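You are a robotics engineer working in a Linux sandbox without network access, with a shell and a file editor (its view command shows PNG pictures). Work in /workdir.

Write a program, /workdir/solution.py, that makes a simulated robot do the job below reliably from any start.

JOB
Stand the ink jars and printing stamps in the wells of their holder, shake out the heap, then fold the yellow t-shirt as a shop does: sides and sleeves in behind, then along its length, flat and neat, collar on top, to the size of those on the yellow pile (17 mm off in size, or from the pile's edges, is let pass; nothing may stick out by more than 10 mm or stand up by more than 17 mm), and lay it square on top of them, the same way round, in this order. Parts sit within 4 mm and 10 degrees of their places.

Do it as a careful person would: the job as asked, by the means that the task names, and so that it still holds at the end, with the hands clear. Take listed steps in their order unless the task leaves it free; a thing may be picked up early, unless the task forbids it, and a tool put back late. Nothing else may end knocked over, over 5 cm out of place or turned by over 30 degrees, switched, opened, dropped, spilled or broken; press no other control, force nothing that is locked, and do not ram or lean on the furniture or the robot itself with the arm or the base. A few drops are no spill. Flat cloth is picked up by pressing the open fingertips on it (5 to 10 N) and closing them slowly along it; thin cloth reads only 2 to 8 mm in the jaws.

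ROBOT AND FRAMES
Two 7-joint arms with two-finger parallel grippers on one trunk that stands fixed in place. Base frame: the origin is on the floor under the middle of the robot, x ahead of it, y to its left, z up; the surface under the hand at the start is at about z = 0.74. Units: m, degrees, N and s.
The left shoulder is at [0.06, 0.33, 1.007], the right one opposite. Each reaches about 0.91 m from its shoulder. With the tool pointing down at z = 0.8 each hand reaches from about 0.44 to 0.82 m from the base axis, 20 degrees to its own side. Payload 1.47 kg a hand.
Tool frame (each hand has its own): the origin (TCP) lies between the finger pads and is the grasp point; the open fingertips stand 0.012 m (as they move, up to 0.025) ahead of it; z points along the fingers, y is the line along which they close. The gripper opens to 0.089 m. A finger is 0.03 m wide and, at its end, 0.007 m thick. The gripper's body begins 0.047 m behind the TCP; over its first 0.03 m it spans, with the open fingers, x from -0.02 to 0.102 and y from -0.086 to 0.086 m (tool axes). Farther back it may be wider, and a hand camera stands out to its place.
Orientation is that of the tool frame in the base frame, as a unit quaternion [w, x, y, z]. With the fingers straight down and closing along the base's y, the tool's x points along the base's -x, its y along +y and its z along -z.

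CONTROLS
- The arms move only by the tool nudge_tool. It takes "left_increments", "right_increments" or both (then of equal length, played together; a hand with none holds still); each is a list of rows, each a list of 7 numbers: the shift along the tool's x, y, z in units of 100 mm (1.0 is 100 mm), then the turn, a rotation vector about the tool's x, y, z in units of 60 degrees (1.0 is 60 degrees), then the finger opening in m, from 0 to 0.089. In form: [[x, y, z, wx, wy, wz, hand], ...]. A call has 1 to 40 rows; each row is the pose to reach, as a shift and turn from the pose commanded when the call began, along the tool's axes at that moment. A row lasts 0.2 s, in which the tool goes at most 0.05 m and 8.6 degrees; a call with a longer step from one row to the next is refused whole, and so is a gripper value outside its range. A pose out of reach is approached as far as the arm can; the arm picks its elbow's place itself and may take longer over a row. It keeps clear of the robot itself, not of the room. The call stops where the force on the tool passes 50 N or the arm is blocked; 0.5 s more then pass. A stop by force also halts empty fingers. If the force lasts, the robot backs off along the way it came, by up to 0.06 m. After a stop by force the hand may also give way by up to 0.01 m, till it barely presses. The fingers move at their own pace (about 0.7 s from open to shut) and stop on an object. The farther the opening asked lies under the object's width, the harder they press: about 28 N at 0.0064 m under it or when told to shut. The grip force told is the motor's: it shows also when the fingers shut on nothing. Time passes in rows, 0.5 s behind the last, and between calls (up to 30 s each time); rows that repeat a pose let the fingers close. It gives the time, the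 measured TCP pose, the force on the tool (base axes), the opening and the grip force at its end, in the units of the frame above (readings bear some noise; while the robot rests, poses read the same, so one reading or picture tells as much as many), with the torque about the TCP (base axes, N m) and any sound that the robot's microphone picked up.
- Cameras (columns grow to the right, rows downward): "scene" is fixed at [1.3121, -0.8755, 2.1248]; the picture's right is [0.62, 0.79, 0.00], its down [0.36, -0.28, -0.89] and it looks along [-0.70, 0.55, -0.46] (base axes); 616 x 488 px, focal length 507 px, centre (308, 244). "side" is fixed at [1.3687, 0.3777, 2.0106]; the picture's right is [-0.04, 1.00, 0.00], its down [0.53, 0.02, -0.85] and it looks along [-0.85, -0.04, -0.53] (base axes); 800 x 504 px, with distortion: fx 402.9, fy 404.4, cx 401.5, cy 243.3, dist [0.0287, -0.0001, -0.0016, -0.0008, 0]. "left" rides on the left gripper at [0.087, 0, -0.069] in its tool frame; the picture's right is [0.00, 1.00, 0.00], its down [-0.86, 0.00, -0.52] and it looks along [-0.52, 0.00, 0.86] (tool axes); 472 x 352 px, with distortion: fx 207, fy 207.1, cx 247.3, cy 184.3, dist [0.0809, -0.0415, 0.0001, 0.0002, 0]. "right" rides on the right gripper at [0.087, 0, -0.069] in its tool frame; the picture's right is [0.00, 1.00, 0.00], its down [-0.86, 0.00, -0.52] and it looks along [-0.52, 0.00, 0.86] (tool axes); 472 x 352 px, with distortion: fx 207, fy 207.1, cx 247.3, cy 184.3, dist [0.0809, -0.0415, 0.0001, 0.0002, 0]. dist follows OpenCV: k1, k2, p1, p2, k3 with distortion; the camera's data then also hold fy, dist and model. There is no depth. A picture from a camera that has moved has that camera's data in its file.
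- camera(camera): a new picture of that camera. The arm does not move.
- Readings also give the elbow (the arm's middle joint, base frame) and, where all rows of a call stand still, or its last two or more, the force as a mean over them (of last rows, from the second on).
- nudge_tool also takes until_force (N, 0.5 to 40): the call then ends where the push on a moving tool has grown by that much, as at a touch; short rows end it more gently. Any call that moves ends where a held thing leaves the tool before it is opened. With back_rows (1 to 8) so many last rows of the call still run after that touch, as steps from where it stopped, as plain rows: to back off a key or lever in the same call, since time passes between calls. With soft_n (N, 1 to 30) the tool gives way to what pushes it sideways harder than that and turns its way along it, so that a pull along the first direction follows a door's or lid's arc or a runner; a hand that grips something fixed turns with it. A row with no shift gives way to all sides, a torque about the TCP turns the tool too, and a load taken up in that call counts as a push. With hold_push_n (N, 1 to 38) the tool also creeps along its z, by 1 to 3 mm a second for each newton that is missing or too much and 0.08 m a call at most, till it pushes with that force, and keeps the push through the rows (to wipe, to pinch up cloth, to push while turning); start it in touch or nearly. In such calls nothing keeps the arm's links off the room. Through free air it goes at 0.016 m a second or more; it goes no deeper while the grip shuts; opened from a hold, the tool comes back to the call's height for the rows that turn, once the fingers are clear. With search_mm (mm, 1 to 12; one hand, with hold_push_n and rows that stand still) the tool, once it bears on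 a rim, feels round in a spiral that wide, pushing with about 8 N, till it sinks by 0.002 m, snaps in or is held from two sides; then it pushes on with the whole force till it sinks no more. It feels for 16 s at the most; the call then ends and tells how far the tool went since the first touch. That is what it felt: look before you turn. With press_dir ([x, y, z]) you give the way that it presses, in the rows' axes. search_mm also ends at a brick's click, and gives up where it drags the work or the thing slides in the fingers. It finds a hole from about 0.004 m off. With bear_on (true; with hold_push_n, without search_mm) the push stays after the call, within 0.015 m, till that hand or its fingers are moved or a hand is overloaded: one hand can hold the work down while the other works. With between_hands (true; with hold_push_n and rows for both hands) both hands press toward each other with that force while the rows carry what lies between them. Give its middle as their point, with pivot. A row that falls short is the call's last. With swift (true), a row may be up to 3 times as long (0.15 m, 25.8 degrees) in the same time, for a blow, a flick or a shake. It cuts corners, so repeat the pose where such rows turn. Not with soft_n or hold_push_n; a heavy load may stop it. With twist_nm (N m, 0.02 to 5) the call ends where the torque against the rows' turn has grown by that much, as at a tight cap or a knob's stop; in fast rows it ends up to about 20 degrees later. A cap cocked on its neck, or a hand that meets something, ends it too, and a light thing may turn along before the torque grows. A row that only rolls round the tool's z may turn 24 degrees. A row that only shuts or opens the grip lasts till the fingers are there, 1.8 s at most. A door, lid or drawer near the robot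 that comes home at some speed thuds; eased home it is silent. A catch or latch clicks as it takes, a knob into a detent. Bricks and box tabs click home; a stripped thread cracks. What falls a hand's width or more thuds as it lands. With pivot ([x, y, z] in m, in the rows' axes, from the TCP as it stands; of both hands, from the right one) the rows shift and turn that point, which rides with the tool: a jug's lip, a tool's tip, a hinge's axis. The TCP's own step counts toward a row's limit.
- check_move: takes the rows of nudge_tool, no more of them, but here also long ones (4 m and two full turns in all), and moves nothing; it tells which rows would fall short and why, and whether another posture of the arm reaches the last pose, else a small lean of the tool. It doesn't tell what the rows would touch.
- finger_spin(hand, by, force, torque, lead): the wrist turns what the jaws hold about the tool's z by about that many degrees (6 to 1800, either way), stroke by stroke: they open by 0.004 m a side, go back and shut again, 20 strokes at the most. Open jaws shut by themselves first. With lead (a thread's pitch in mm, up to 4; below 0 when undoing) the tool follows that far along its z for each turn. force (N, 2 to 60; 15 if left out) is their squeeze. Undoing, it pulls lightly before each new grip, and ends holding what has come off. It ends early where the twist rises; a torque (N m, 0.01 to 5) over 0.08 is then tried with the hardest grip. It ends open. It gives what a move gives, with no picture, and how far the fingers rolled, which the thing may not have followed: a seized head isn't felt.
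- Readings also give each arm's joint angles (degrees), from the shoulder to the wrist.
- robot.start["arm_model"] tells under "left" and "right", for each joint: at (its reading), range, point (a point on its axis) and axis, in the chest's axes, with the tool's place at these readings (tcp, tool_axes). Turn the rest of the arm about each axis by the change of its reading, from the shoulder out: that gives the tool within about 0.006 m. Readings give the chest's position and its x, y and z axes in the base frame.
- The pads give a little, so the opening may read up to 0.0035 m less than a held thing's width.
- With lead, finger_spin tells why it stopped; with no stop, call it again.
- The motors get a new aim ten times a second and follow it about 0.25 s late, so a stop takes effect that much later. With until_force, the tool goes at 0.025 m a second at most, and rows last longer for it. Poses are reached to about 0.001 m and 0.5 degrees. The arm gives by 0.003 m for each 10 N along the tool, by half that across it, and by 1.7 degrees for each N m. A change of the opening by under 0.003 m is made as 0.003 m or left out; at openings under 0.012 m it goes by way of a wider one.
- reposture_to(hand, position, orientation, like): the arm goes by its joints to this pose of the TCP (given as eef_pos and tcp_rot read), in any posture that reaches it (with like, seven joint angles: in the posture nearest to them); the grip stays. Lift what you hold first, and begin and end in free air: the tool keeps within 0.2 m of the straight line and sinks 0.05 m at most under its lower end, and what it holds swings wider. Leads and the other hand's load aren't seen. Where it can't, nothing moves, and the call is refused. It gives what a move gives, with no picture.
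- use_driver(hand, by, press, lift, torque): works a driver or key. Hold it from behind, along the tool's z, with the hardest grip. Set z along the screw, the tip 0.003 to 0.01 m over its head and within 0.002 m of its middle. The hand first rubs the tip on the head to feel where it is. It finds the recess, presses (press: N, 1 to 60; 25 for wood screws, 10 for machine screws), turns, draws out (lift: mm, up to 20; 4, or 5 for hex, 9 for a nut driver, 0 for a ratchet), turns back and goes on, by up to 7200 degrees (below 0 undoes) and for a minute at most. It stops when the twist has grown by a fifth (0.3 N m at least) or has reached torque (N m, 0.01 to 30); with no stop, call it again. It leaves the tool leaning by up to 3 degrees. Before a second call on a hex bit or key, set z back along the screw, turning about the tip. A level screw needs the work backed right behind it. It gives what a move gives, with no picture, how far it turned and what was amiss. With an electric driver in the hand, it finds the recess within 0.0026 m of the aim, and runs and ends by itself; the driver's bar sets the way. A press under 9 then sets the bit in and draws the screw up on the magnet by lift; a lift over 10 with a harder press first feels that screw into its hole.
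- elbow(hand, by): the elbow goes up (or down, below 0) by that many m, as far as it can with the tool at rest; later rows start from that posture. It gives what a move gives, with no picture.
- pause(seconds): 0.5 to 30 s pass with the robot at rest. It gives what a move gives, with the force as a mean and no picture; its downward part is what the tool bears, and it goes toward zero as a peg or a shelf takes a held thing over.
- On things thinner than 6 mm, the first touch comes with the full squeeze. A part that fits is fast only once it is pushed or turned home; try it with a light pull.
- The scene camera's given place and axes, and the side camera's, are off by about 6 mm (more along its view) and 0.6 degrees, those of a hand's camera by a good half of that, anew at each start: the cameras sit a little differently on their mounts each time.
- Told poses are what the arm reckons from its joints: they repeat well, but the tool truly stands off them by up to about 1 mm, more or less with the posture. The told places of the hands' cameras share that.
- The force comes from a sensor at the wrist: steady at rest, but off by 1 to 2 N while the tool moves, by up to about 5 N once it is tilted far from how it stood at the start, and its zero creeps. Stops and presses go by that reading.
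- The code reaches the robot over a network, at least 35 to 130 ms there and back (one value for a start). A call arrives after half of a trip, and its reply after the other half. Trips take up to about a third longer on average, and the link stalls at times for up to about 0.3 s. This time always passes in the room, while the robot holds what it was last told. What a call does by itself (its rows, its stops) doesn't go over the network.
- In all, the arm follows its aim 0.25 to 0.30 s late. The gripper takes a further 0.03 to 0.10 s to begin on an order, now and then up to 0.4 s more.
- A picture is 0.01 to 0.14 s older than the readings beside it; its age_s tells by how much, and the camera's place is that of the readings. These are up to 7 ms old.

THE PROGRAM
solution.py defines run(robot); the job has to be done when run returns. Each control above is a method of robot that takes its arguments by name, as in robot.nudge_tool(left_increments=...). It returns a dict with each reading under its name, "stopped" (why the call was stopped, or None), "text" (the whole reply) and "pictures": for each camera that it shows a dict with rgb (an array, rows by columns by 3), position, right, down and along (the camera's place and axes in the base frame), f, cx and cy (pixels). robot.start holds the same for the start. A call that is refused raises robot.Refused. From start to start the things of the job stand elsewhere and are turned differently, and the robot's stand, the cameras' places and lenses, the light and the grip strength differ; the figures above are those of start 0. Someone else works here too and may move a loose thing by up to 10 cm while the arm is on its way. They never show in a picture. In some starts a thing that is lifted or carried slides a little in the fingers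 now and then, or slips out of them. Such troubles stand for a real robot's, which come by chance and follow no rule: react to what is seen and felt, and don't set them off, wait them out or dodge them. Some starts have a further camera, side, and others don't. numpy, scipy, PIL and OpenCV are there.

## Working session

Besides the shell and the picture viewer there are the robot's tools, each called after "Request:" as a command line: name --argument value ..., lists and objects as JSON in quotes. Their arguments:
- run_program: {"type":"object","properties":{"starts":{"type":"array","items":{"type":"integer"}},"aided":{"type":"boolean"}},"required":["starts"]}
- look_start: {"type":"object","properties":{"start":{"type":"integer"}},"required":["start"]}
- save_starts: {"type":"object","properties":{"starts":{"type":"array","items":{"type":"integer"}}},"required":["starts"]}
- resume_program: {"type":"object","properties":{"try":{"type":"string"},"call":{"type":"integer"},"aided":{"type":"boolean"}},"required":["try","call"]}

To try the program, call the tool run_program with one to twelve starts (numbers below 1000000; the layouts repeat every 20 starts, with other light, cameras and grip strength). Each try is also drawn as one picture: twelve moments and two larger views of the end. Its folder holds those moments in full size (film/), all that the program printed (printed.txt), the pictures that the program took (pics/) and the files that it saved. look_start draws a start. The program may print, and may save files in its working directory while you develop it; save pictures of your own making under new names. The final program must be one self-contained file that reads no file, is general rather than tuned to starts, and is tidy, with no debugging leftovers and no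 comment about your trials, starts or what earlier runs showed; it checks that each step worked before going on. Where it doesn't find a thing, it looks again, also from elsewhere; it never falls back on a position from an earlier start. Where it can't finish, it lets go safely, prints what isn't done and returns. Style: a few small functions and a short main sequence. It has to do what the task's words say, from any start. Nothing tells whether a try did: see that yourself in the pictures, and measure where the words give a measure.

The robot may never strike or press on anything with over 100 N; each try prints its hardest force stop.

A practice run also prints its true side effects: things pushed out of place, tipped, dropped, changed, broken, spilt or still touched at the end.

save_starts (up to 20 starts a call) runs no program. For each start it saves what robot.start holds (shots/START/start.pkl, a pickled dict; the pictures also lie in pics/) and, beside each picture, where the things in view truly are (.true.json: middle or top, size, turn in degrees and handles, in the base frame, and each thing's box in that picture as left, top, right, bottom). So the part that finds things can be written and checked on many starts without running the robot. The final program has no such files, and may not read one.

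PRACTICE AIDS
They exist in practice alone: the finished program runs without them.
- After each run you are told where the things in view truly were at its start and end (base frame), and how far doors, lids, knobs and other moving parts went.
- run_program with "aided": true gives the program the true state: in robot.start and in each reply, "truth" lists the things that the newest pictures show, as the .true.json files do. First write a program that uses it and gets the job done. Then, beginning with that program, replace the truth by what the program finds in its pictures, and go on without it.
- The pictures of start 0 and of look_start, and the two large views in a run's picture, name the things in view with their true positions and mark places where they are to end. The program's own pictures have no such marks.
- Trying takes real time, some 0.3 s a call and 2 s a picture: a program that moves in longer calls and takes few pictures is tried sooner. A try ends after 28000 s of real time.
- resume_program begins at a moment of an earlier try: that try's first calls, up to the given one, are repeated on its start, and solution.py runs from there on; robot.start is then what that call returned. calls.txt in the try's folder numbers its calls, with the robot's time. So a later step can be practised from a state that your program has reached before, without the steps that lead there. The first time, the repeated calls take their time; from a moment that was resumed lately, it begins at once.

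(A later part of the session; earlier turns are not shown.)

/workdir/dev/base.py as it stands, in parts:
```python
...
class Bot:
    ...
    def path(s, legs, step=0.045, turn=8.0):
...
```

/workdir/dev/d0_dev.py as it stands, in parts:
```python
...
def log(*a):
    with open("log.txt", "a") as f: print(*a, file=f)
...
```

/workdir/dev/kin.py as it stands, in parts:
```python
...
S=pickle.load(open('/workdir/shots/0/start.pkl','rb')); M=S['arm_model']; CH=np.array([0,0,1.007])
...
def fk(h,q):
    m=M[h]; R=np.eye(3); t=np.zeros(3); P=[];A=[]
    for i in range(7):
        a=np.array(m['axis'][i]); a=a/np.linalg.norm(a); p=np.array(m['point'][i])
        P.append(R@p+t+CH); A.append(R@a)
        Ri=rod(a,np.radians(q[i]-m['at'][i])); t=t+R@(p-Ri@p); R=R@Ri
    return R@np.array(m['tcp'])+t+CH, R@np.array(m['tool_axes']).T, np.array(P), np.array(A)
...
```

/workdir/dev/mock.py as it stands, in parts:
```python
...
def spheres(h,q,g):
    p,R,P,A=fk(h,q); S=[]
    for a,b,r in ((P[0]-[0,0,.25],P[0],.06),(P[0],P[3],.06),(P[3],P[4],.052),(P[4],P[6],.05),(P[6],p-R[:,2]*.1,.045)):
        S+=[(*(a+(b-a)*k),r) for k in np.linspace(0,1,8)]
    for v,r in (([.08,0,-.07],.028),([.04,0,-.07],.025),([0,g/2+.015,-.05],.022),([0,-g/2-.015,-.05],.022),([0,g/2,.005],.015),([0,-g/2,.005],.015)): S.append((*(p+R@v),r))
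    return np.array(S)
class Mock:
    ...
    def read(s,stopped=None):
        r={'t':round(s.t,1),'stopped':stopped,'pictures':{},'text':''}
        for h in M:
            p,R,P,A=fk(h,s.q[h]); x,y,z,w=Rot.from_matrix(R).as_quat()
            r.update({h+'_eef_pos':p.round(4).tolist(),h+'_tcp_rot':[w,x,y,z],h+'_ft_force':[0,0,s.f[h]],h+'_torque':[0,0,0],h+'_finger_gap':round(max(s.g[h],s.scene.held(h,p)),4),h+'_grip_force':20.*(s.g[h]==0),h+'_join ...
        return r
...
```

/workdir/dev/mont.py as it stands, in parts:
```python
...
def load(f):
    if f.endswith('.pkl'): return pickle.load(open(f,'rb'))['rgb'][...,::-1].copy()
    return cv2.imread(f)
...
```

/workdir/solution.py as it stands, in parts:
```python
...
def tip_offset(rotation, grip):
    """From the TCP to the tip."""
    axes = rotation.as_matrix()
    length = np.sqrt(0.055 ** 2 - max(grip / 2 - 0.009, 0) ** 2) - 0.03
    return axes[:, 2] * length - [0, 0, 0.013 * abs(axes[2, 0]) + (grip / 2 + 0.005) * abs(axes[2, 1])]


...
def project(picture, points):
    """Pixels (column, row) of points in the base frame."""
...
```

```bash
cd /workdir/dev; cat f6_pile.py d0_dev.py e9.py m5.py mk.py brief.sh
```

```text
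# ---------------------------------------------------------------- the pile
# Only the right hand reaches the pile where it stands, and the shirt needs two: the pile is slid near, and back afterwards.
# Its frame has its origin in its middle and runs towards the collar.

PILE_TOP = 0.782
BITE, SPAN, TOUCH, LOW, HEM_AT, SWEEP = 0.04, 0.034, 0.215, 0.2, 0.18, 0.03


def see_pile(arms, xy, course=None):
    """The pile's frame. Without a course that is about right, the notch of the neck tells which way it lies."""
    for _ in range(2):
        patch = see_yellow(arms, xy, 1.04, PILE_TOP - 0.008)[1]
        if np.linalg.norm(patch.centre - xy) < 0.05:
            break
        xy = patch.centre
    centre, size, angle = cv2.minAreaRect(patch.rim)
    if course is not None:
        return Frame(centre, course + wrap(angle - course, 90))
    return Frame(centre, wrap(angle + 90 * np.argmax([patch.distance(centre + ray(angle + 90 * k) * size[k % 2] / 2) for k in range(4)])))


def pushed(start, way, length, turn):
    """The frames through which the pile goes along a circle that starts off that many degrees left of its course."""
    frames = [start]
    for _ in range(10):
        frames.append(Frame(frames[-1].origin + ray(frames[-1].course + way + turn / 20) * length / 10, frames[-1].course + turn / 10))
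    return frames


def push_pile(arms, frames):
    """Pushes the pile through these frames, with both open fingers low on its side."""
    way = 90 * round(wrap(heading(frames[1].origin - frames[0].origin) - frames[0].course) / 90)
    half = (WIDTH if way % 180 else DEPTH) / 2 + 0.015
    aside = np.clip((frames[0].course - frames[-1].course) / 1400, -0.03, 0.03)
    yaw = nearest_yaw("right", frames[0].origin, frames[0].course + way + 180)

    def behind(frame, gap=0.0, z=0.0035):
        push = Frame(frame.origin, frame.course + way)
        tip = at(push.xy(aside, -half - gap), TABLE + z)
        return dict(tip=tip, yaw=yaw + frame.course - frames[0].course, lean=lean_to_reach("right", tip, 4 * push.along, -push.along))

    arms.go("right", **behind(frames[0], 0.02, 0.14))
    arms.move(dict(right=behind(frames[0], 0.02, 0.02)), dict(right=behind(frames[0], 0.02), step=0.008))
    arms.move(*(dict(right=behind(frame)) for frame in frames), step=0.02)
    arms.move(dict(right=behind(frames[-1], 0.02)), dict(right=behind(frames[-1], 0.02, 0.14)))


def way_in(pile, strip):
    """The pushes, to its left and then back along itself, that bring the pile beside the strip and within both hands' reach."""
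    outline = box(-DEPTH / 2, DEPTH / 2, WIDTH / 2, 0)[::5]

    def cost(plan):
        (length, turn, back), first = plan, pushed(pile, 90, *plan[:2])[-1]
        end = Frame(first.xy(0, -back), first.course)
        reach = np.linalg.norm(end.xy(np.full(2, 0.07), np.array([0.12, -0.18])) - SHOULDER["left"][:2], axis=1).max()
        room = min(strip.distance(frame.xy(outline[:, 1], outline[:, 0])).min() for frame in (first, end))
        return 10 * max(reach - 0.76, 0) + 30 * max(0.04 - room, 0) + 10 * max(0.42 - end.origin[0], 0) + length + back + 0.3 * (back > 0) + abs(turn) / 400

    return min(((length, turn, back) for length in np.arange(0.14, 0.48, 0.015) for turn in range(-20, 66, 5) if abs(turn) < 190 * length
                for back in np.arange(0, 0.25, 0.04)), key=cost)


def fetch_pile(arms, pile, strip):
    """Slides the pile beside the strip: its new frame, and the frames of each push."""
    length, turn, back = way_in(pile, strip)
    trail = []
    for push in [(90, length, turn), (180, back, 0)][:1 + (back > 0)]:
        trail.append(pushed(pile, *push))
        push_pile(arms, trail[-1])
        pile = see_pile(arms, trail[-1][-1].origin, trail[-1][-1].course)
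    return pile, trail


def return_pile(arms, pile, trail):
    for frames in reversed(trail):
        shift, turn = pile.origin - frames[-1].origin, pile.course - frames[-1].course
        push_pile(arms, [Frame(frame.origin + shift * share, frame.course + turn * share) for frame, share in zip(frames[::-1], np.linspace(1, 0, 11))])
        pile = see_pile(arms, frames[0].origin, frames[0].course)
    return pile


def take_shoulders(arms, patch, frame):
    """Pinches the strip by both shoulders. Tells how far the pinches are from the collar's end and from the hem."""
    columns = np.array([-1, 1]) * (WIDTH / 2 - 0.023)
    row = patch.ends(frame, columns)[1].mean() - BITE
    pose = dict(yaw=heading(-across(frame)))
    pinch(arms, share_out([(frame.xy(column, row), frame.along) for column in columns]), SPAN,
          poses={hand: dict(pose, lean=-SIDE[hand] * 10 * across(frame)) for hand in HANDS})
    return patch.ends(frame, np.arange(-0.07, 0.07, 0.005))[1].max() - 0.002 - row, row


def lay_on_pile(arms, pile, above, below):
    """The strip hangs by its shoulders: draws its lower half out on the pile, and folds the upper half forwards over it."""
    frame, width, end = Frame(pile.xy(0, -DEPTH / 2), pile.course), apart(arms), DEPTH - above
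    lying = (below ** 2 - LOW ** 2) / (2 * (below + LOW))
    trailing = lying * (1 + np.arcsinh((below - lying) / lying))

    def leg(v, z):
        return pair(frame, v, PILE_TOP + z, width)

    lift(arms, frame, TOUCH, PILE_TOP + below + 0.035, width)
    arms.move({**leg(TOUCH + 0.01, below + 0.02), "rows": 5}, leg(TOUCH - 0.02, below - 0.012), leg(HEM_AT - trailing, LOW), {}, leg(0, end + 0.005),
              *(leg(end * v, 0.018 + end * z) for v, z in ((0.3, 0.8), (0.62, 0.52), (0.87, 0.2), (1, 0))), step=0.025)
    check_hold(arms)
    let_go(arms, {hand: frame.along for hand in HANDS}, SWEEP)

import pickle, time, traceback, sys
def log(*a):
    with open("log.txt", "a") as f: print(*a, file=f)
class Spy:
    def __init__(s, robot):
        s.r, s.start, s.Refused, s.k, s.n, s.truth, s.all, s.t0 = robot, robot.start, robot.Refused, 0, 0, None, None, time.time()
        global SPY; SPY = s
    def __getattr__(s, name):
        def call(**kw):
            t = time.time(); r = getattr(s.r, name)(**kw); s.k += 1
            if name == "camera":
                s.all = r.get("truth"); s.truth = None
                for x in r.get("truth") or []:
                    if x["name"] == "yellow t-shirt": s.truth = x
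                return r
            hs = [h for h in HANDS if h + "_increments" in kw or kw.get("hand") == h]; s.t = r.get("t")
            log(f"  [{s.k} {time.time()-t:.0f}s t={r.get('t')} {(r.get('stopped') or '')[:70]}]", " ".join(f"{h[0].upper()}{np.round(r[h+'_eef_pos'],4).tolist()} g{r[h+'_finger_gap']} F{r[h+'_ft_force']} T{r[h+'_torque']} q{np.round(r[h+'_joint angles']).astype(int).tolist()}".replace(", ", ",") for h in hs))
            return r
        return call
def snap(p, name):
    SPY.n += 1; q = dict(p, call=SPY.k, all=SPY.all)
    if SPY.truth: q["truth"] = SPY.truth
    log("SNAP", SPY.n, name, "call", SPY.k, SPY.truth and SPY.truth["top_z"], "t", getattr(SPY, "t", 0), "real", round(time.time() - SPY.t0))
    pickle.dump(q, open(f"shot_{SPY.n:03d}_{name}.pkl", "wb")); return p
LAST = ["start"]
def show(x):
    if isinstance(x, Frame): return "F(%.4f,%.4f,%.1f)" % (*x.origin, x.course)
    if isinstance(x, (tuple, list)): return "(" + ",".join(map(show, x[:3])) + ")"
    if isinstance(x, (float, np.ndarray)): return str(np.round(x, 4))
    return "patch" if isinstance(x, Patch) else str(x)
def trace(name, label=None):
    f = globals()[name]
    def g(*a, **k):
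        try: r = f(*a, **k)
        except Trouble as e: log("TROUBLE", name, SPY.k, e); LAST[0] = "bad" + (label or ""); raise
        if r is not None or not label: log(name, show(r))
        if label: LAST[0] = label
        return r
    globals()[name] = g
for n_ in ("find_hem", "is_face_up", "draw_taut", "way_in", "see_pile", "take_shoulders", "align", "lower_into", "calibrate"): trace(n_)
for n_, l_ in dict(shake_out="A", lay_by_hem="B", fold_first_side="F", fold_second_side="S", lay_on_pile="P", push_pile="push", seat="part").items(): trace(n_, l_)
_picture = Arms.picture
def picture_(arms, hand):
    p = _picture(arms, hand)
    return snap(p, ("raw" if hand == "left" else "") + LAST[0])
Arms.picture = picture_
def stereo(arms, xy, name, height=1.0):
    xy = np.asarray(xy)
    arms.move(arms.rise(0.88), dict(right=dict(grip=OPEN))); arms.park("left")
    arms.go("right", at(xy + [-0.03, 0.04], height), 0, (25, 0), shoulder=-20)
    a = _picture(arms, "right")
    arms.move(dict(right=dict(tip=at(xy + [-0.03, -0.04], height))))
    b = _picture(arms, "right")
    snap(dict(b, mate=a), name); return b
def fixed(name):
    try: snap(SPY.camera(camera="side")["pictures"]["side"], "raw" + name)
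    except SPY.Refused: pass
def run(robot):
    arms = Arms(Spy(robot))
    try: body(arms, start_no(robot))
    except Exception as e:
        log(traceback.format_exc()); print("EXC", repr(e)[:150])

# BITE, SPAN, TOUCH, LOW, HEM_AT, SWEEP, OVER
VARS = {2: (.04, .034, .215, .2, .18, .03, .018), 4: (.034, .028, .215, .2, .18, .03, .018), 7: (.045, .04, .215, .16, .18, .045, .018), 8: (.034, .028, .215, .24, .18, .0, .018),
        9: (.04, .034, .2, .2, .165, .03, .024), 10: (.03, .034, .23, .2, .18, .03, .012), 12: (.04, .034, .215, .16, .17, .015, .018), 15: (.03, .034, .2, .24, .17, .045, .024),
        0: (.04, .034, .215, .2, .18, .03, .018), 1: (.034, .028, .2, .2, .17, .03, .018), 16: (.03, .034, .215, .18, .17, .03, .018), 17: (.045, .04, .215, .22, .18, .03, .018)}
def pat(arms, pile):
    arms.go("right", at(pile.xy(0, -0.09), 0.88), pile.course)
    for u, v in ((0, -0.09), (0, -0.05)):
        arms.move(dict(right=dict(tip=at(pile.xy(u, v), 0.84), grip=OPEN)), dict(right=dict(tip=at(pile.xy(u, v), PILE_TOP + 0.009)), step=0.015), {"rows": 2})
        log("pat", arms.force("right")); arms.move(dict(right=dict(tip=at(pile.xy(u, v), 0.84))))
def body(arms, n):
    global BITE, SPAN, TOUCH, LOW, HEM_AT, SWEEP, OVER
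    BITE, SPAN, TOUCH, LOW, HEM_AT, SWEEP, OVER = VARS.get(n, VARS[2])
    arms.park("right")
    try:
        holder = calibrate(arms, find_holder(arms)); log("shift", {h: (1000 * v).round(1).tolist() for h, v in arms.camera_shift.items()})
        seat_parts(arms, holder)
    except Trouble as e: log("PARTS FAILED", e)
    LAST[0] = "heap"
    patch, frame = fold_sides(arms, *spread(arms, False))
    LAST[0] = "pile0"
    pile, trail = fetch_pile(arms, see_pile(arms, np.array([0.55, -0.66])), patch)
    lay_on_pile(arms, pile, *take_shoulders(arms, patch, frame))
    stereo(arms, pile.origin, "P1", 1.04)
    pat(arms, pile)
    stereo(arms, pile.origin, "P2", 1.04)
    pile = return_pile(arms, pile, trail)
import sys,os; sys.path[:0]=['/workdir/dev','/workdir']
from mock import *
import solution as S
os.makedirs('/tmp/m',exist_ok=True); os.chdir('/tmp/m')
def place(P,o,head,z=0.745):
    a=base.ray(head); s=base.ray(head+90); return np.array([[*(np.array(o)+u*s+v*a),z] for u,v in P])
half=[(.155,0),(.155,.26),(.20,.245),(.245,.337),(.16,.385),(.05,.425),(.02,.41)]
full=half+[(-u,v) for u,v in half[::-1]]
Ash=[(.155,0),(.155,.245),(.25,.26),(.25,.3),(-.25,.3),(-.25,.26),(-.155,.245),(-.155,0)]
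PILE=[(.092,-.11),(.092,.095),(.05,.11),(0,.095),(-.05,.11),(-.092,.095),(-.092,-.11)]
PILES=[(.643,-.699,-16),(.593,-.759,-1),(.489,-.662,-22),(.657,-.641,-12),(.529,-.639,28),(.594,-.614,-31),(.449,-.675,-18),(.657,-.69,18),(.556,-.661,32),(.68,-.73,-10),(.45,-.6,14)]
class Sc:
    def __init__(s,k): s.k=k; s.st='heap'; s.pile=S.Frame(PILES[k][:2],PILES[k][2]); s.up=k%2==0
    def held(s,h,p): return .004
    def show(s):
        if S.LAST[0] in 'ABFSP': s.st=S.LAST[0]
        st=s.st; B=S.BENCH
        P,o,hd={'heap':([(0,0),(.09,.11),(0,.24),(-.1,.1)],(.385,-.255),121),'A':(Ash,(.56,-.2),180),'B':(full,(.705,-.2),176) if s.k%2==0 else (full,(.355,-.39),55),
          'F':([(min(u,.094),w) for u,w in full],B.origin,B.course),'S':([(np.clip(u,-.094,.094),w) for u,w in full],B.origin,B.course),'P':(PILE,s.pile.origin,s.pile.course)}[st]
        return [(place(P,o,hd),(150,115,25)),(place(PILE,s.pile.origin,s.pile.course,0.775),(150,115,25))],[]
S.calibrate=S.find_holder=S.seat_parts=lambda *a:None
S.is_face_up=lambda *a: sc.up or sc.st=='B'
_pp=S.push_pile
def pp(arms,frames): _pp(arms,frames); sc.pile=frames[-1]; print('  push',S.show(frames[0]),S.show(frames[-1]))
S.push_pile=pp
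for k in map(int,sys.argv[1:]):
    print('case',k); open('log.txt','w'); sc=Sc(k); m=Mock(2,sc); S.run(m); print('  time',round(m.t)); os.system(r'grep -A12 -e Trace log.txt | grep -v "^  \[" ; grep -e TROUBLE log.txt')
import sys, pickle, glob
K={tuple(pickle.load(open(f'/workdir/shots/{i}/start.pkl','rb'))['left_eef_pos'][:2]):i for i in range(20)}
src=''.join(open(f).read()+'\n' for f in sorted(glob.glob('/workdir/dev/f[0-9]_*.py'))+['/workdir/dev/d0_dev.py']+sys.argv[1:])
src+=f"\nKEYS={K}\ndef start_no(robot):\n    p=robot.start['left_eef_pos']\n    return KEYS[min(KEYS,key=lambda k:abs(k[0]-p[0])+abs(k[1]-p[1]))]\n"
compile(src,'s','exec'); open('/workdir/solution.py','w').write(src)
for d in "$@"; do echo "== $d $(grep -v '^  \[' $d/log.txt | grep -v -E '^(SNAP [0-9]+ (raw|start|pile0)|  |Traceback|solution|calibrate|Trouble)' | sed -E 's/SNAP [0-9]+ //; s/ call / c/; s/ real / r/; s/lower_into True/in/; s/ t [0-9.]+//; s/F\(/(/; s/(0\.[0-9]{3})[0-9]/\1/g' | cut -c1-110 | tr '\n' '|')"; done
```

```bash
cd /workdir; for s in 4 17; do echo == $s; grep -n -B6 -m1 "TROUBLE fold_second" runs/013_start$s/log.txt | cut -c1-420; done; echo == 0; grep -n -B4 -m1 "TROUBLE lay_by" runs/013_start0/log.txt | cut -c1-420; echo == 12; grep -n -B5 -m1 "TROUBLE push" runs/013_start12/log.txt | cut -c1-420; cat dev/mock.py | head -120
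```

```text
== 4
149-  [134 2s t=247.4 ] L[0.3711,0.0667,0.8043] g0.0274 F[0.1,0.2,0.2] T[-0.04,0.02,0.0] q[37,5,3,141,0,34,48] R[0.6338,0.0364,0.8048] g0.027 F[-0.1,0.0,-0.4] T[0.01,0.0,0.0] q[33,53,0,65,0,62,25]
150-  [135 6s t=248.8 ] L[0.3724,0.0652,0.7682] g0.0274 F[-0.8,0.2,4.0] T[-0.01,0.02,0.0] q[37,11,3,142,-2,27,49] R[0.6342,0.0359,0.7676] g0.027 F[-0.6,-0.2,0.4] T[0.01,-0.06,0.0] q[33,56,0,66,0,58,25]
151-  [136 6s t=249.6 ] L[0.3725,0.0652,0.768] g0.0274 F[-0.6,-0.1,4.9] T[-0.02,0.06,-0.01] q[37,11,3,142,-2,27,49] R[0.6346,0.036,0.7668] g0.027 F[-1.2,-0.7,3.7] T[-0.02,-0.01,-0.01] q[33,56,0,66,0,58,25]
152-  [137 6s t=250.4 ] L[0.3725,0.0649,0.7678] g0.0274 F[-0.7,-0.1,6.5] T[-0.04,0.11,-0.01] q[37,11,3,142,-2,26,49] R[0.6351,0.0364,0.7667] g0.027 F[-1.6,-1.1,5.1] T[-0.04,0.0,0.0] q[33,56,0,66,0,58,25]
153-  [138 11s t=251.8 ] L[0.3743,0.055,0.7679] g0.0053 F[0.2,2.0,6.6] T[-0.04,0.12,-0.01] q[38,12,3,140,-2,27,50] R[0.6363,0.0264,0.7667] g0.0046 F[-0.2,1.1,4.3] T[0.05,0.04,-0.01] q[32,55,0,68,0,57,24]
154-  [139 19s t=254.2 ] L[0.3872,-0.0448,0.8562] g0.0053 F[0.3,-0.2,-0.1] T[0.04,0.03,0.0] q[42,13,7,120,-2,47,58] R[0.6406,-0.0115,0.7938] g0.0027 F[-0.1,0.0,-0.5] T[-0.02,0.02,0.01] q[29,49,0,74,0,57,21]
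155:TROUBLE fold_second_side 139 an arm fell short of its goal
== 17
173-  [159 1s t=295.5 ] R[0.6591,-0.1909,0.8924] g0.0889 F[-0.3,-0.1,-0.1] T[0.02,-0.06,0.0] q[-6,34,25,85,-15,64,10]
174-  [160 3s t=298.2 ] L[0.3603,0.4003,1.0242] g0.03 F[-0.3,0.0,0.2] T[-0.01,-0.04,0.0] q[-14,-34,0,138,0,76,-14]
175-  [161 3s t=300.2 ] R[0.408,-0.1024,1.1854] g0.0889 F[-0.8,0.3,0.2] T[-0.06,-0.09,-0.02] q[9,-29,23,114,-2,71,32]
176-SNAP 22 F call 162 0.776 t 300.2 real 824
177-align F(0.6479,-0.0900,188.1)
178-  [163 2s t=302.6 ] R[0.6032,0.0717,0.8913] g0.0889 F[-0.2,0.0,0.3] T[-0.01,-0.01,-0.01] q[37,47,-2,61,1,72,28]
179:TROUBLE fold_second_side 163 the left arm found no way: it found no way there; nothing moved
== 0
120-  [109 33s t=202.4 ] L[0.369,-0.1313,1.2029] g0.0021 F[0.2,-0.2,0.1] T[0.03,0.01,-0.04] q[52,21,6,50,-2,103,22] R[0.59,-0.2877,1.2029] g0.0035 F[-0.5,0.2,-0.1] T[0.01,-0.04,-0.01] q[-20,25,42,49,-18,110,48]
121-  [110 47s t=208.4 ] L[0.2616,-0.2929,0.7746] g0.0021 F[0.4,0.4,1.5] T[0.01,-0.02,-0.03] q[67,49,7,77,-7,54,41] R[0.4792,-0.4473,0.7745] g0.0038 F[0.4,0.8,2.1] T[-0.02,-0.04,0.0] q[-52,17,35,136,-18,31,33]
122-  [111 20s t=210.7 ] L[0.2429,-0.3183,0.8031] g0.0301 F[0.3,0.0,0.2] T[0.0,0.04,0.01] q[54,56,34,67,-31,66,54] R[0.4603,-0.4728,0.8038] g0.0301 F[-0.1,0.2,0.1] T[-0.02,-0.02,0.01] q[-57,10,37,138,-11,35,23]
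123-  [112 2s t=212.0 ] L[0.2407,-0.3114,0.8763] g0.0301 F[0.3,-0.2,0.0] T[0.04,0.03,0.0] q[44,37,37,94,-34,39,60] R[0.4611,-0.4726,0.8801] g0.0301 F[-0.5,0.1,-0.3] T[0.01,-0.07,0.0] q[-58,-2,38,134,2,47,14]
124:TROUBLE lay_by_hem 112 an arm fell short of its goal
== 12
248-see_pile F(0.5682,-0.7483,4.1)
249-way_in (0.365,25,0.0)
250-  [231 3s t=414.7 ] R[0.5935,-0.8711,0.9007] g0.089 F[0.1,0.2,-0.1] T[-0.05,0.0,0.0] q[-37,57,-17,47,11,62,37]
251-  [232 2s t=416.6 ] R[0.5942,-0.8735,0.7665] g0.089 F[-1.5,1.3,4.4] T[-0.06,0.23,-0.07] q[-39,69,-12,46,9,53,39]
252-  [233 3s t=418.2 stopped in row 5 (right hand): the force on the tool passed its limit ] R[0.59,-0.8479,0.7585] g0.089 F[-0.6,0.6,-0.1] T[-0.08,-0.07,-0.02] q[-39,67,-10,50,10,56,34]
253:TROUBLE push_pile 233 stopped in row 5 (right hand): the force on the tool passed its limit at 57 N (the readings are from after the stop); the commanded pose is now the measured one
"""Kinematic stand-in for the robot: checks row limits, reach and arm clearance; pictures come from a callback."""
import sys, pickle, numpy as np, cv2
sys.path.insert(0,'/workdir/dev')
from kin import fk, M, Rot
import base
class Refused(Exception): pass
def ik(h,p,R,q0):
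    q=np.array(q0,float); rg=np.array(M[h]['range'])
    for it in range(40):
        pp,RR,P,A=fk(h,q)
        e=np.r_[p-pp,0.3*Rot.from_matrix(R@RR.T).as_rotvec()]
        if np.linalg.norm(e)<3e-4 and it>2: break
        J=np.vstack([np.cross(A,pp-P).T,0.3*A.T]); Ji=J.T@np.linalg.inv(J@J.T+5e-4*np.eye(6))
        dq=Ji@e
        if it<3:
            nv=np.linalg.svd(J)[2][-1]; dq+=nv*(nv@np.radians([-0.15*q[0],0,-0.25*q[2],0,-0.1*q[4],0,0]))
        dq*=min(1,0.3/max(1e-9,np.abs(dq).max())); q=np.clip(q+np.degrees(dq),rg[:,0],rg[:,1])
    return q
def spheres(h,q,g):
    p,R,P,A=fk(h,q); S=[]
    for a,b,r in ((P[0]-[0,0,.25],P[0],.06),(P[0],P[3],.06),(P[3],P[4],.052),(P[4],P[6],.05),(P[6],p-R[:,2]*.1,.045)):
        S+=[(*(a+(b-a)*k),r) for k in np.linspace(0,1,8)]
    for v,r in (([.08,0,-.07],.028),([.04,0,-.07],.025),([0,g/2+.015,-.05],.022),([0,-g/2-.015,-.05],.022),([0,g/2,.005],.015),([0,-g/2,.005],.015)): S.append((*(p+R@v),r))
    return np.array(S)
class Mock:
    Refused=Refused
    def __init__(s,n,scene):
        s.start=pickle.load(open(f'/workdir/shots/{n}/start.pkl','rb')); s.scene=scene; s.t=0; s.k=0
        s.q={h:np.array(s.start[h+'_joint angles']) for h in M}; s.g={h:.089 for h in M}; s.f={h:0 for h in M}
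    def read(s,stopped=None):
        r={'t':round(s.t,1),'stopped':stopped,'pictures':{},'text':''}
        for h in M:
            p,R,P,A=fk(h,s.q[h]); x,y,z,w=Rot.from_matrix(R).as_quat()
            r.update({h+'_eef_pos':p.round(4).tolist(),h+'_tcp_rot':[w,x,y,z],h+'_ft_force':[0,0,s.f[h]],h+'_torque':[0,0,0],h+'_finger_gap':round(max(s.g[h],s.scene.held(h,p)),4),h+'_grip_force':20.*(s.g[h]==0),h+'_joint angles':s.q[h].round(1).tolist(),h+'_elbow':P[3].tolist()})
        return r
    def nudge_tool(s,left_increments=None,right_increments=None,swift=False,until_force=None,**kw):
        s.k+=1; I={h:np.array(v) for h,v in (('left',left_increments),('right',right_increments)) if v is not None}
        P0={h:fk(h,s.q[h])[:2] for h in I}; m=3 if swift else 1; clear=9; short=0; stop=None; s.f={h:0 for h in M}
        for h,v in I.items():
            assert 1<=len(v)<=40 and (v[:,6]>=0).all() and (v[:,6]<=0.089).all(), v[:,6]
            d=np.linalg.norm(np.diff(np.vstack([np.zeros(3),v[:,:3]]),axis=0),axis=1).max()/10
            R=Rot.from_rotvec(np.vstack([np.zeros(3),v[:,3:6]])*60,degrees=True); a=np.degrees((R[:-1].inv()*R[1:]).magnitude()).max()
            if d>0.05*m or a>8.6*m: raise Refused(f'{h} step {d} {a}')
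        for i in range(len(v)):
            for h,v in I.items():
                p=P0[h][0]+P0[h][1]@v[i,:3]/10; R=P0[h][1]@Rot.from_rotvec(v[i,3:6]*60,degrees=True).as_matrix()
                s.q[h]=ik(h,p,R,s.q[h]); s.g[h]=v[i,6]; pp,RR=fk(h,s.q[h])[:2]
                e=np.linalg.norm(pp-p)+0.1*Rot.from_matrix(R@RR.T).magnitude()
                if e>short: short=e; where=(h,p.round(2),s.q[h].round())
                s.f[h]=7*((pp+RR[:,2]*.025)[2]-.013*abs(RR[2,0])-(s.g[h]/2+.005)*abs(RR[2,1])<0.749)
                if until_force and (pp+RR[:,2]*.025)[2]-.013*abs(RR[2,0])-(s.g[h]/2+.005)*abs(RR[2,1])<0.744: stop='changed by '+h; s.f[h]=3
            A,B=(spheres(h,s.q[h],s.g[h]) for h in M)
            clear=min(clear,(np.linalg.norm(A[:,None,:3]-B[None,:,:3],axis=2)-A[:,None,3]-B[None,:,3]).min()); s.t+=.2
            if until_force and until_force<4 and len(I)==2 and i==max(0,len(v)-5): stop='changed by'
            if stop: break
        s.t+=.6
        if short>0.004: print('  MOCK',s.k,'short',round(short,3),*where)
        if clear<0.02: print('  MOCK',s.k,'clearance',round(clear,3),{h:fk(h,s.q[h])[0].round(2).tolist() for h in M})
        return s.read(stop)
    def reposture_to(s,hand,position,orientation,like):
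        s.k+=1; s.t+=3; R=Rot.from_quat(np.roll(orientation,-1)).as_matrix(); s.q[hand]=ik(hand,np.array(position),R,like); s.f[hand]=0
        e=np.linalg.norm(fk(hand,s.q[hand])[0]-position)
        if e>0.003: print('  MOCK',s.k,'reposture short',hand,np.round(position,2),s.q[hand].round())
        return s.read()
    def pause(s,seconds): s.k+=1; s.t+=seconds; return s.read()
    def camera(s,camera):
        s.k+=1; pic=dict(s.start['pictures'][camera])
        if camera in M:
            p,R=fk(camera,s.q[camera])[:2]
            pic.update(position=p+R@[.087,0,-.069],right=R@[0,1,0],down=R@[-.857,0,-.515],along=R@[-.515,0,.857])
        im=np.zeros_like(pic['rgb']); im[:]=(85,100,80); polys,truth=s.scene.show()
        for poly,col in polys: cv2.fillPoly(im,[(base.project(pic,poly)*16).astype(np.int32)],col,cv2.LINE_AA,4)
        pic['rgb']=im
        return {'stopped':None,'pictures':{camera:pic},'truth':truth}
```

```bash
cd /workdir; ls runs/013_start12/ runs/013_start12/film | head -80; cat > /tmp/q.py <<'E'
import sys; sys.path[:0]=['/workdir/dev','/workdir']
import numpy as np
from kin import fk
import solution as S
from scipy.spatial.transform import Rotation as R
for q in ([-39,69,-12,46,9,53,39],[-39,67,-10,50,10,56,34]):
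    p,Rm,_,_=fk('right',np.array(q,float)); print(p.round(3)); print(Rm.round(2)); print(S.tip_offset(R.from_matrix(Rm),0.089))
E
python3 /tmp/q.py; grep -h -A3 "^way_in" runs/013_start{2,10,15}/log.txt | cut -c1-200; grep -n "" runs/013_start12/calls.txt | tail -5 | cut -c1-600
```

```text
runs/013_start12/:
calls.txt
film
film.png
log.txt
pics
printed.txt
shot_001_rawstart.pkl
shot_002_rawstart.pkl
shot_003_rawstart.pkl
shot_004_start.pkl
shot_005_rawstart.pkl
shot_006_rawstart.pkl
shot_007_rawbadpart.pkl
shot_008_rawbadpart.pkl
shot_009_rawpart.pkl
shot_010_rawpart.pkl
shot_011_rawpart.pkl
shot_012_rawpart.pkl
shot_013_rawpart.pkl
shot_014_rawpart.pkl
shot_015_rawpart.pkl
shot_016_rawpart.pkl
shot_017_rawpart.pkl
shot_018_rawpart.pkl
shot_019_rawpart.pkl
shot_020_heap.pkl
shot_021_heap.pkl
shot_022_A.pkl
shot_023_B.pkl
shot_024_F.pkl
shot_025_S.pkl
shot_026_pile0.pkl
shot_027_pile0.pkl
solution.py

runs/013_start12/film:
00_0s.png
01_29s.png
02_52s.png
03_70s.png
04_94s.png
05_120s.png
06_154s.png
07_191s.png
08_237s.png
09_286s.png
10_355s.png
11_418s.png
[ 0.6   -0.871  0.77 ]
[[ 0.06 -0.99  0.11]
 [-0.98 -0.08 -0.2 ]
 [ 0.21 -0.1  -0.97]]
[ 0.0013775  -0.00237647 -0.01930454]
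[ 0.592 -0.842  0.756]
[[ 0.14 -0.99  0.09]
 [-0.98 -0.15 -0.1 ]
 [ 0.11 -0.07 -0.99]]
[ 0.00105047 -0.00121562 -0.01690446]
way_in (0.32,40,0.0)
  [154 3s t=297.2 ] R[0.5868,-0.8353,0.8979] g0.0887 F[0.0,0.0,-0.1] T[0.0,-0.01,0.0] q[-41,54,-4,49,2,68,55]
  [155 3s t=299.1 ] R[0.5865,-0.8362,0.7599] g0.0887 F[-0.1,0.1,0.0] T[-0.01,-0.03,0.0] q[-42,66,-4,49,3,59,54]
  [156 8s t=304.1 ] R[0.5995,-0.4761,0.7569] g0.0887 F[0.0,0.2,0.1] T[-0.03,-0.02,0.01] q[-23,36,8,104,-2,44,44]
--
way_in (0.335,45,0.0)
  [147 4s t=276.3 ] R[0.6435,-0.8274,0.9044] g0.0887 F[0.1,-0.1,0.2] T[0.02,-0.01,-0.01] q[-31,58,-17,47,8,60,62]
  [148 2s t=278.3 ] R[0.6428,-0.8278,0.7655] g0.0887 F[0.4,0.4,-0.2] T[-0.07,0.04,-0.03] q[-32,70,-15,47,9,51,61]
  [149 8s t=283.9 ] R[0.6723,-0.4548,0.7571] g0.0887 F[0.3,0.0,-0.4] T[0.0,0.05,0.0] q[-11,47,-2,84,6,52,42]
--
way_in (0.305,25,0.2)
  [160 3s t=297.7 ] R[0.6508,-0.7687,0.8991] g0.089 F[-0.1,0.2,-0.8] T[-0.06,-0.01,0.0] q[-33,55,-6,48,2,68,62]
  [161 2s t=299.5 ] R[0.6522,-0.7679,0.7605] g0.089 F[0.2,0.1,-0.3] T[-0.04,0.03,0.0] q[-34,67,-5,48,4,58,61]
  [162 9s t=305.2 ] R[0.6831,-0.4391,0.7573] g0.089 F[0.1,0.1,-0.5] T[-0.01,0.02,0.01] q[-14,48,5,82,0,52,62]
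229:229 411.3 s reposture_to
230:230 411.4 s camera
231:231 414.7 s reposture_to
232:232 416.6 s nudge_tool
233:233 418.2 s nudge_tool
```

View /workdir/runs/013_start12/film.png

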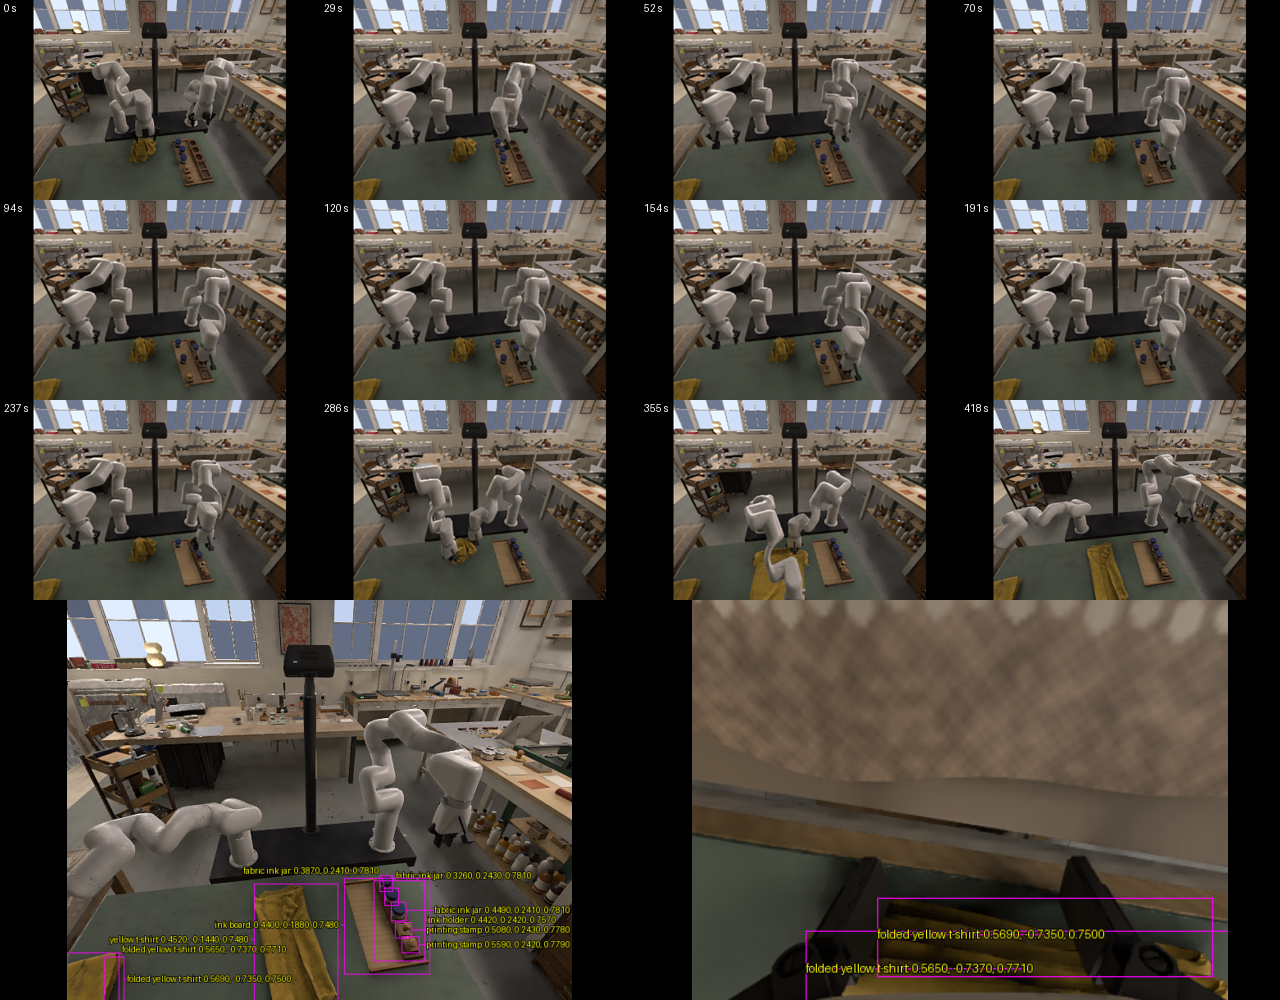

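```bash
cd /workdir; cat dev/load.py | head -30; cat > /tmp/q.py <<'E'
import sys,pickle,glob; sys.path[:0]=['/workdir/dev','/workdir']
import numpy as np, cv2
import solution as S
out=[]
for s in (12,10,2):
    f=sorted(glob.glob(f'runs/013_start{s}/shot*pile0.pkl'))[-1]; p=pickle.load(open(f,'rb'))
    im=p['rgb'].copy(); im=cv2.resize(im,None,fx=1.3,fy=1.3)
    for y in (-.85,-.9):
        pts=S.project(p,[[x,y,0.74] for x in np.arange(.3,.9,.02)])*1.3
        for q in pts: cv2.circle(im,tuple(q.astype(int)),1,(255,0,0),-1)
    out.append(im)
cv2.imwrite('v/b.png',np.hstack(out)[...,::-1])
E
python3 /tmp/q.py
```

```text
import glob,pickle,sys,time,os
for f in sorted(glob.glob('/workdir/dev/f[0-9]_*.py')): exec(compile(open(f).read(),f,'exec'))
def L(f): return pickle.load(open(f,'rb'))
```

View /workdir/v/b.png

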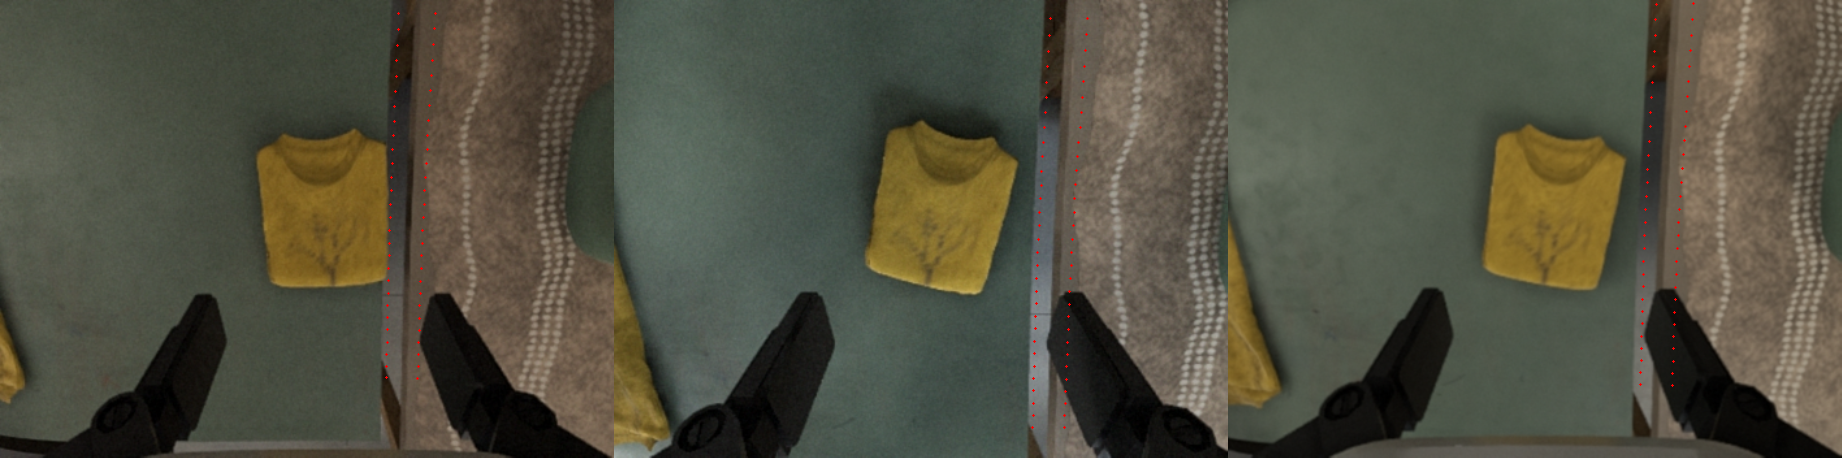

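```bash
cd /workdir; cat > /tmp/q.py <<'E'
import sys; sys.path[:0]=['/workdir/dev','/workdir']
import numpy as np,re,glob
from mock import spheres
names=sum([[n]*8 for n in ('base','upper','elbow','fore','wrist')],[])+['cam','cam2','k1','k2','f1','f2']
def cl(l,r):
    A,B=spheres('left',np.array(l,float),.03),spheres('right',np.array(r,float),.03)
    D=np.linalg.norm(A[:,None,:3]-B[None,:,:3],axis=2)-A[:,None,3]-B[None,:,3]; i,j=np.unravel_index(D.argmin(),D.shape)
    return round(D.min(),3),names[i],A[i,:3].round(2),names[j],B[j,:3].round(2)
for d in sorted(glob.glob('runs/013_start*'))+sorted(glob.glob('runs/009_start*'))[:3]:
    rows=[]; lines=open(d+'/log.txt').read().split('\n')
    for k,l in enumerate(lines):
        q=re.findall(r'q(\[[^\]]*\])',l)
        if len(q)==2: rows.append((*cl(eval(q[0]),eval(q[1])),l.split()[0],'FAIL' if 'TROUBLE' in lines[k+1] else ''))
    rows.sort(key=lambda r:r[0]); print(d)
    for r in [r for i,r in enumerate(rows) if i<2 or r[-1]]: print('   ',*r)
E
python3 /tmp/q.py
```

```text
runs/013_start0
    0.065 fore [ 0.23 -0.27  1.02] upper [ 0.07 -0.33  1.05] [112 FAIL
    0.075 fore [ 0.24 -0.32  0.96] base [ 0.06 -0.33  0.97] [111 
runs/013_start1
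    0.069 fore [ 0.23 -0.26  1.03] upper [ 0.07 -0.33  1.05] [109 FAIL
    0.069 fore [ 0.23 -0.26  1.03] upper [ 0.07 -0.33  1.05] [110 
runs/013_start10
    0.013 elbow [ 0.37 -0.08  1.05] elbow [ 0.45 -0.15  1.11] [135 
    0.019 fore [ 0.28 -0.08  1.29] elbow [ 0.35 -0.17  1.29] [118 
runs/013_start12
    0.009 elbow [ 0.38 -0.1   1.05] elbow [ 0.45 -0.17  1.11] [219 
    0.014 fore [ 0.28 -0.08  1.29] elbow [ 0.35 -0.17  1.29] [203 
runs/013_start15
    0.01 fore [ 0.29 -0.08  1.29] elbow [ 0.35 -0.17  1.29] [132 
    0.015 fore [ 0.28 -0.08  1.3 ] elbow [ 0.35 -0.17  1.29] [133 
runs/013_start16
    0.064 fore [ 0.23 -0.27  1.02] upper [ 0.07 -0.33  1.05] [178 FAIL
    0.065 fore [ 0.23 -0.27  1.02] upper [ 0.07 -0.33  1.05] [179 
runs/013_start17
    0.025 fore [ 0.29 -0.08  1.29] elbow [ 0.36 -0.19  1.29] [154 
    0.03 fore [ 0.28 -0.08  1.29] elbow [ 0.36 -0.18  1.29] [155 
runs/013_start2
    0.012 fore [ 0.29 -0.08  1.29] elbow [ 0.35 -0.17  1.29] [125 
    0.012 fore [ 0.29 -0.08  1.29] elbow [ 0.35 -0.17  1.29] [126 
runs/013_start4
    0.005 fore [ 0.3  -0.08  1.29] elbow [ 0.35 -0.17  1.29] [123 
    0.015 fore [ 0.29 -0.08  1.29] elbow [ 0.36 -0.18  1.29] [124 
    0.023 fore [ 0.39 -0.04  1.01] elbow [ 0.45 -0.11  1.09] [139 FAIL
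runs/013_start7
    0.008 fore [ 0.29 -0.08  1.29] elbow [ 0.36 -0.17  1.29] [151 
    0.01 fore [ 0.39 -0.04  1.02] elbow [ 0.45 -0.11  1.09] [167 FAIL
runs/013_start8
    0.009 fore [ 0.29 -0.08  1.29] elbow [ 0.35 -0.17  1.3 ] [218 
    0.012 fore [ 0.29 -0.08  1.29] elbow [ 0.36 -0.17  1.29] [219 
    0.018 fore [ 0.39 -0.04  1.02] elbow [ 0.45 -0.12  1.09] [234 FAIL
runs/013_start9
    0.006 fore [ 0.31 -0.07  1.29] elbow [ 0.36 -0.17  1.28] [143 
    0.009 fore [ 0.29 -0.08  1.29] elbow [ 0.35 -0.17  1.29] [144 
    0.024 fore [ 0.38 -0.05  1.02] elbow [ 0.45 -0.11  1.1 ] [159 FAIL
runs/009_start0
    0.025 cam [ 0.43 -0.16  1.22] cam [ 0.43 -0.24  1.22] [14 
    0.058 fore [ 0.28 -0.08  1.26] elbow [ 0.31 -0.24  1.28] [45 
runs/009_start1
    0.018 cam [ 0.43 -0.16  1.22] cam [ 0.43 -0.24  1.22] [14 
    0.038 fore [ 0.23 -0.24  1.07] upper [ 0.12 -0.33  1.12] [50 
runs/009_start10
    0.029 fore [ 0.31 -0.16  1.12] elbow [ 0.35 -0.26  1.21] [62 
    0.041 fore [ 0.24 -0.24  1.07] upper [ 0.12 -0.33  1.12] [49 
```

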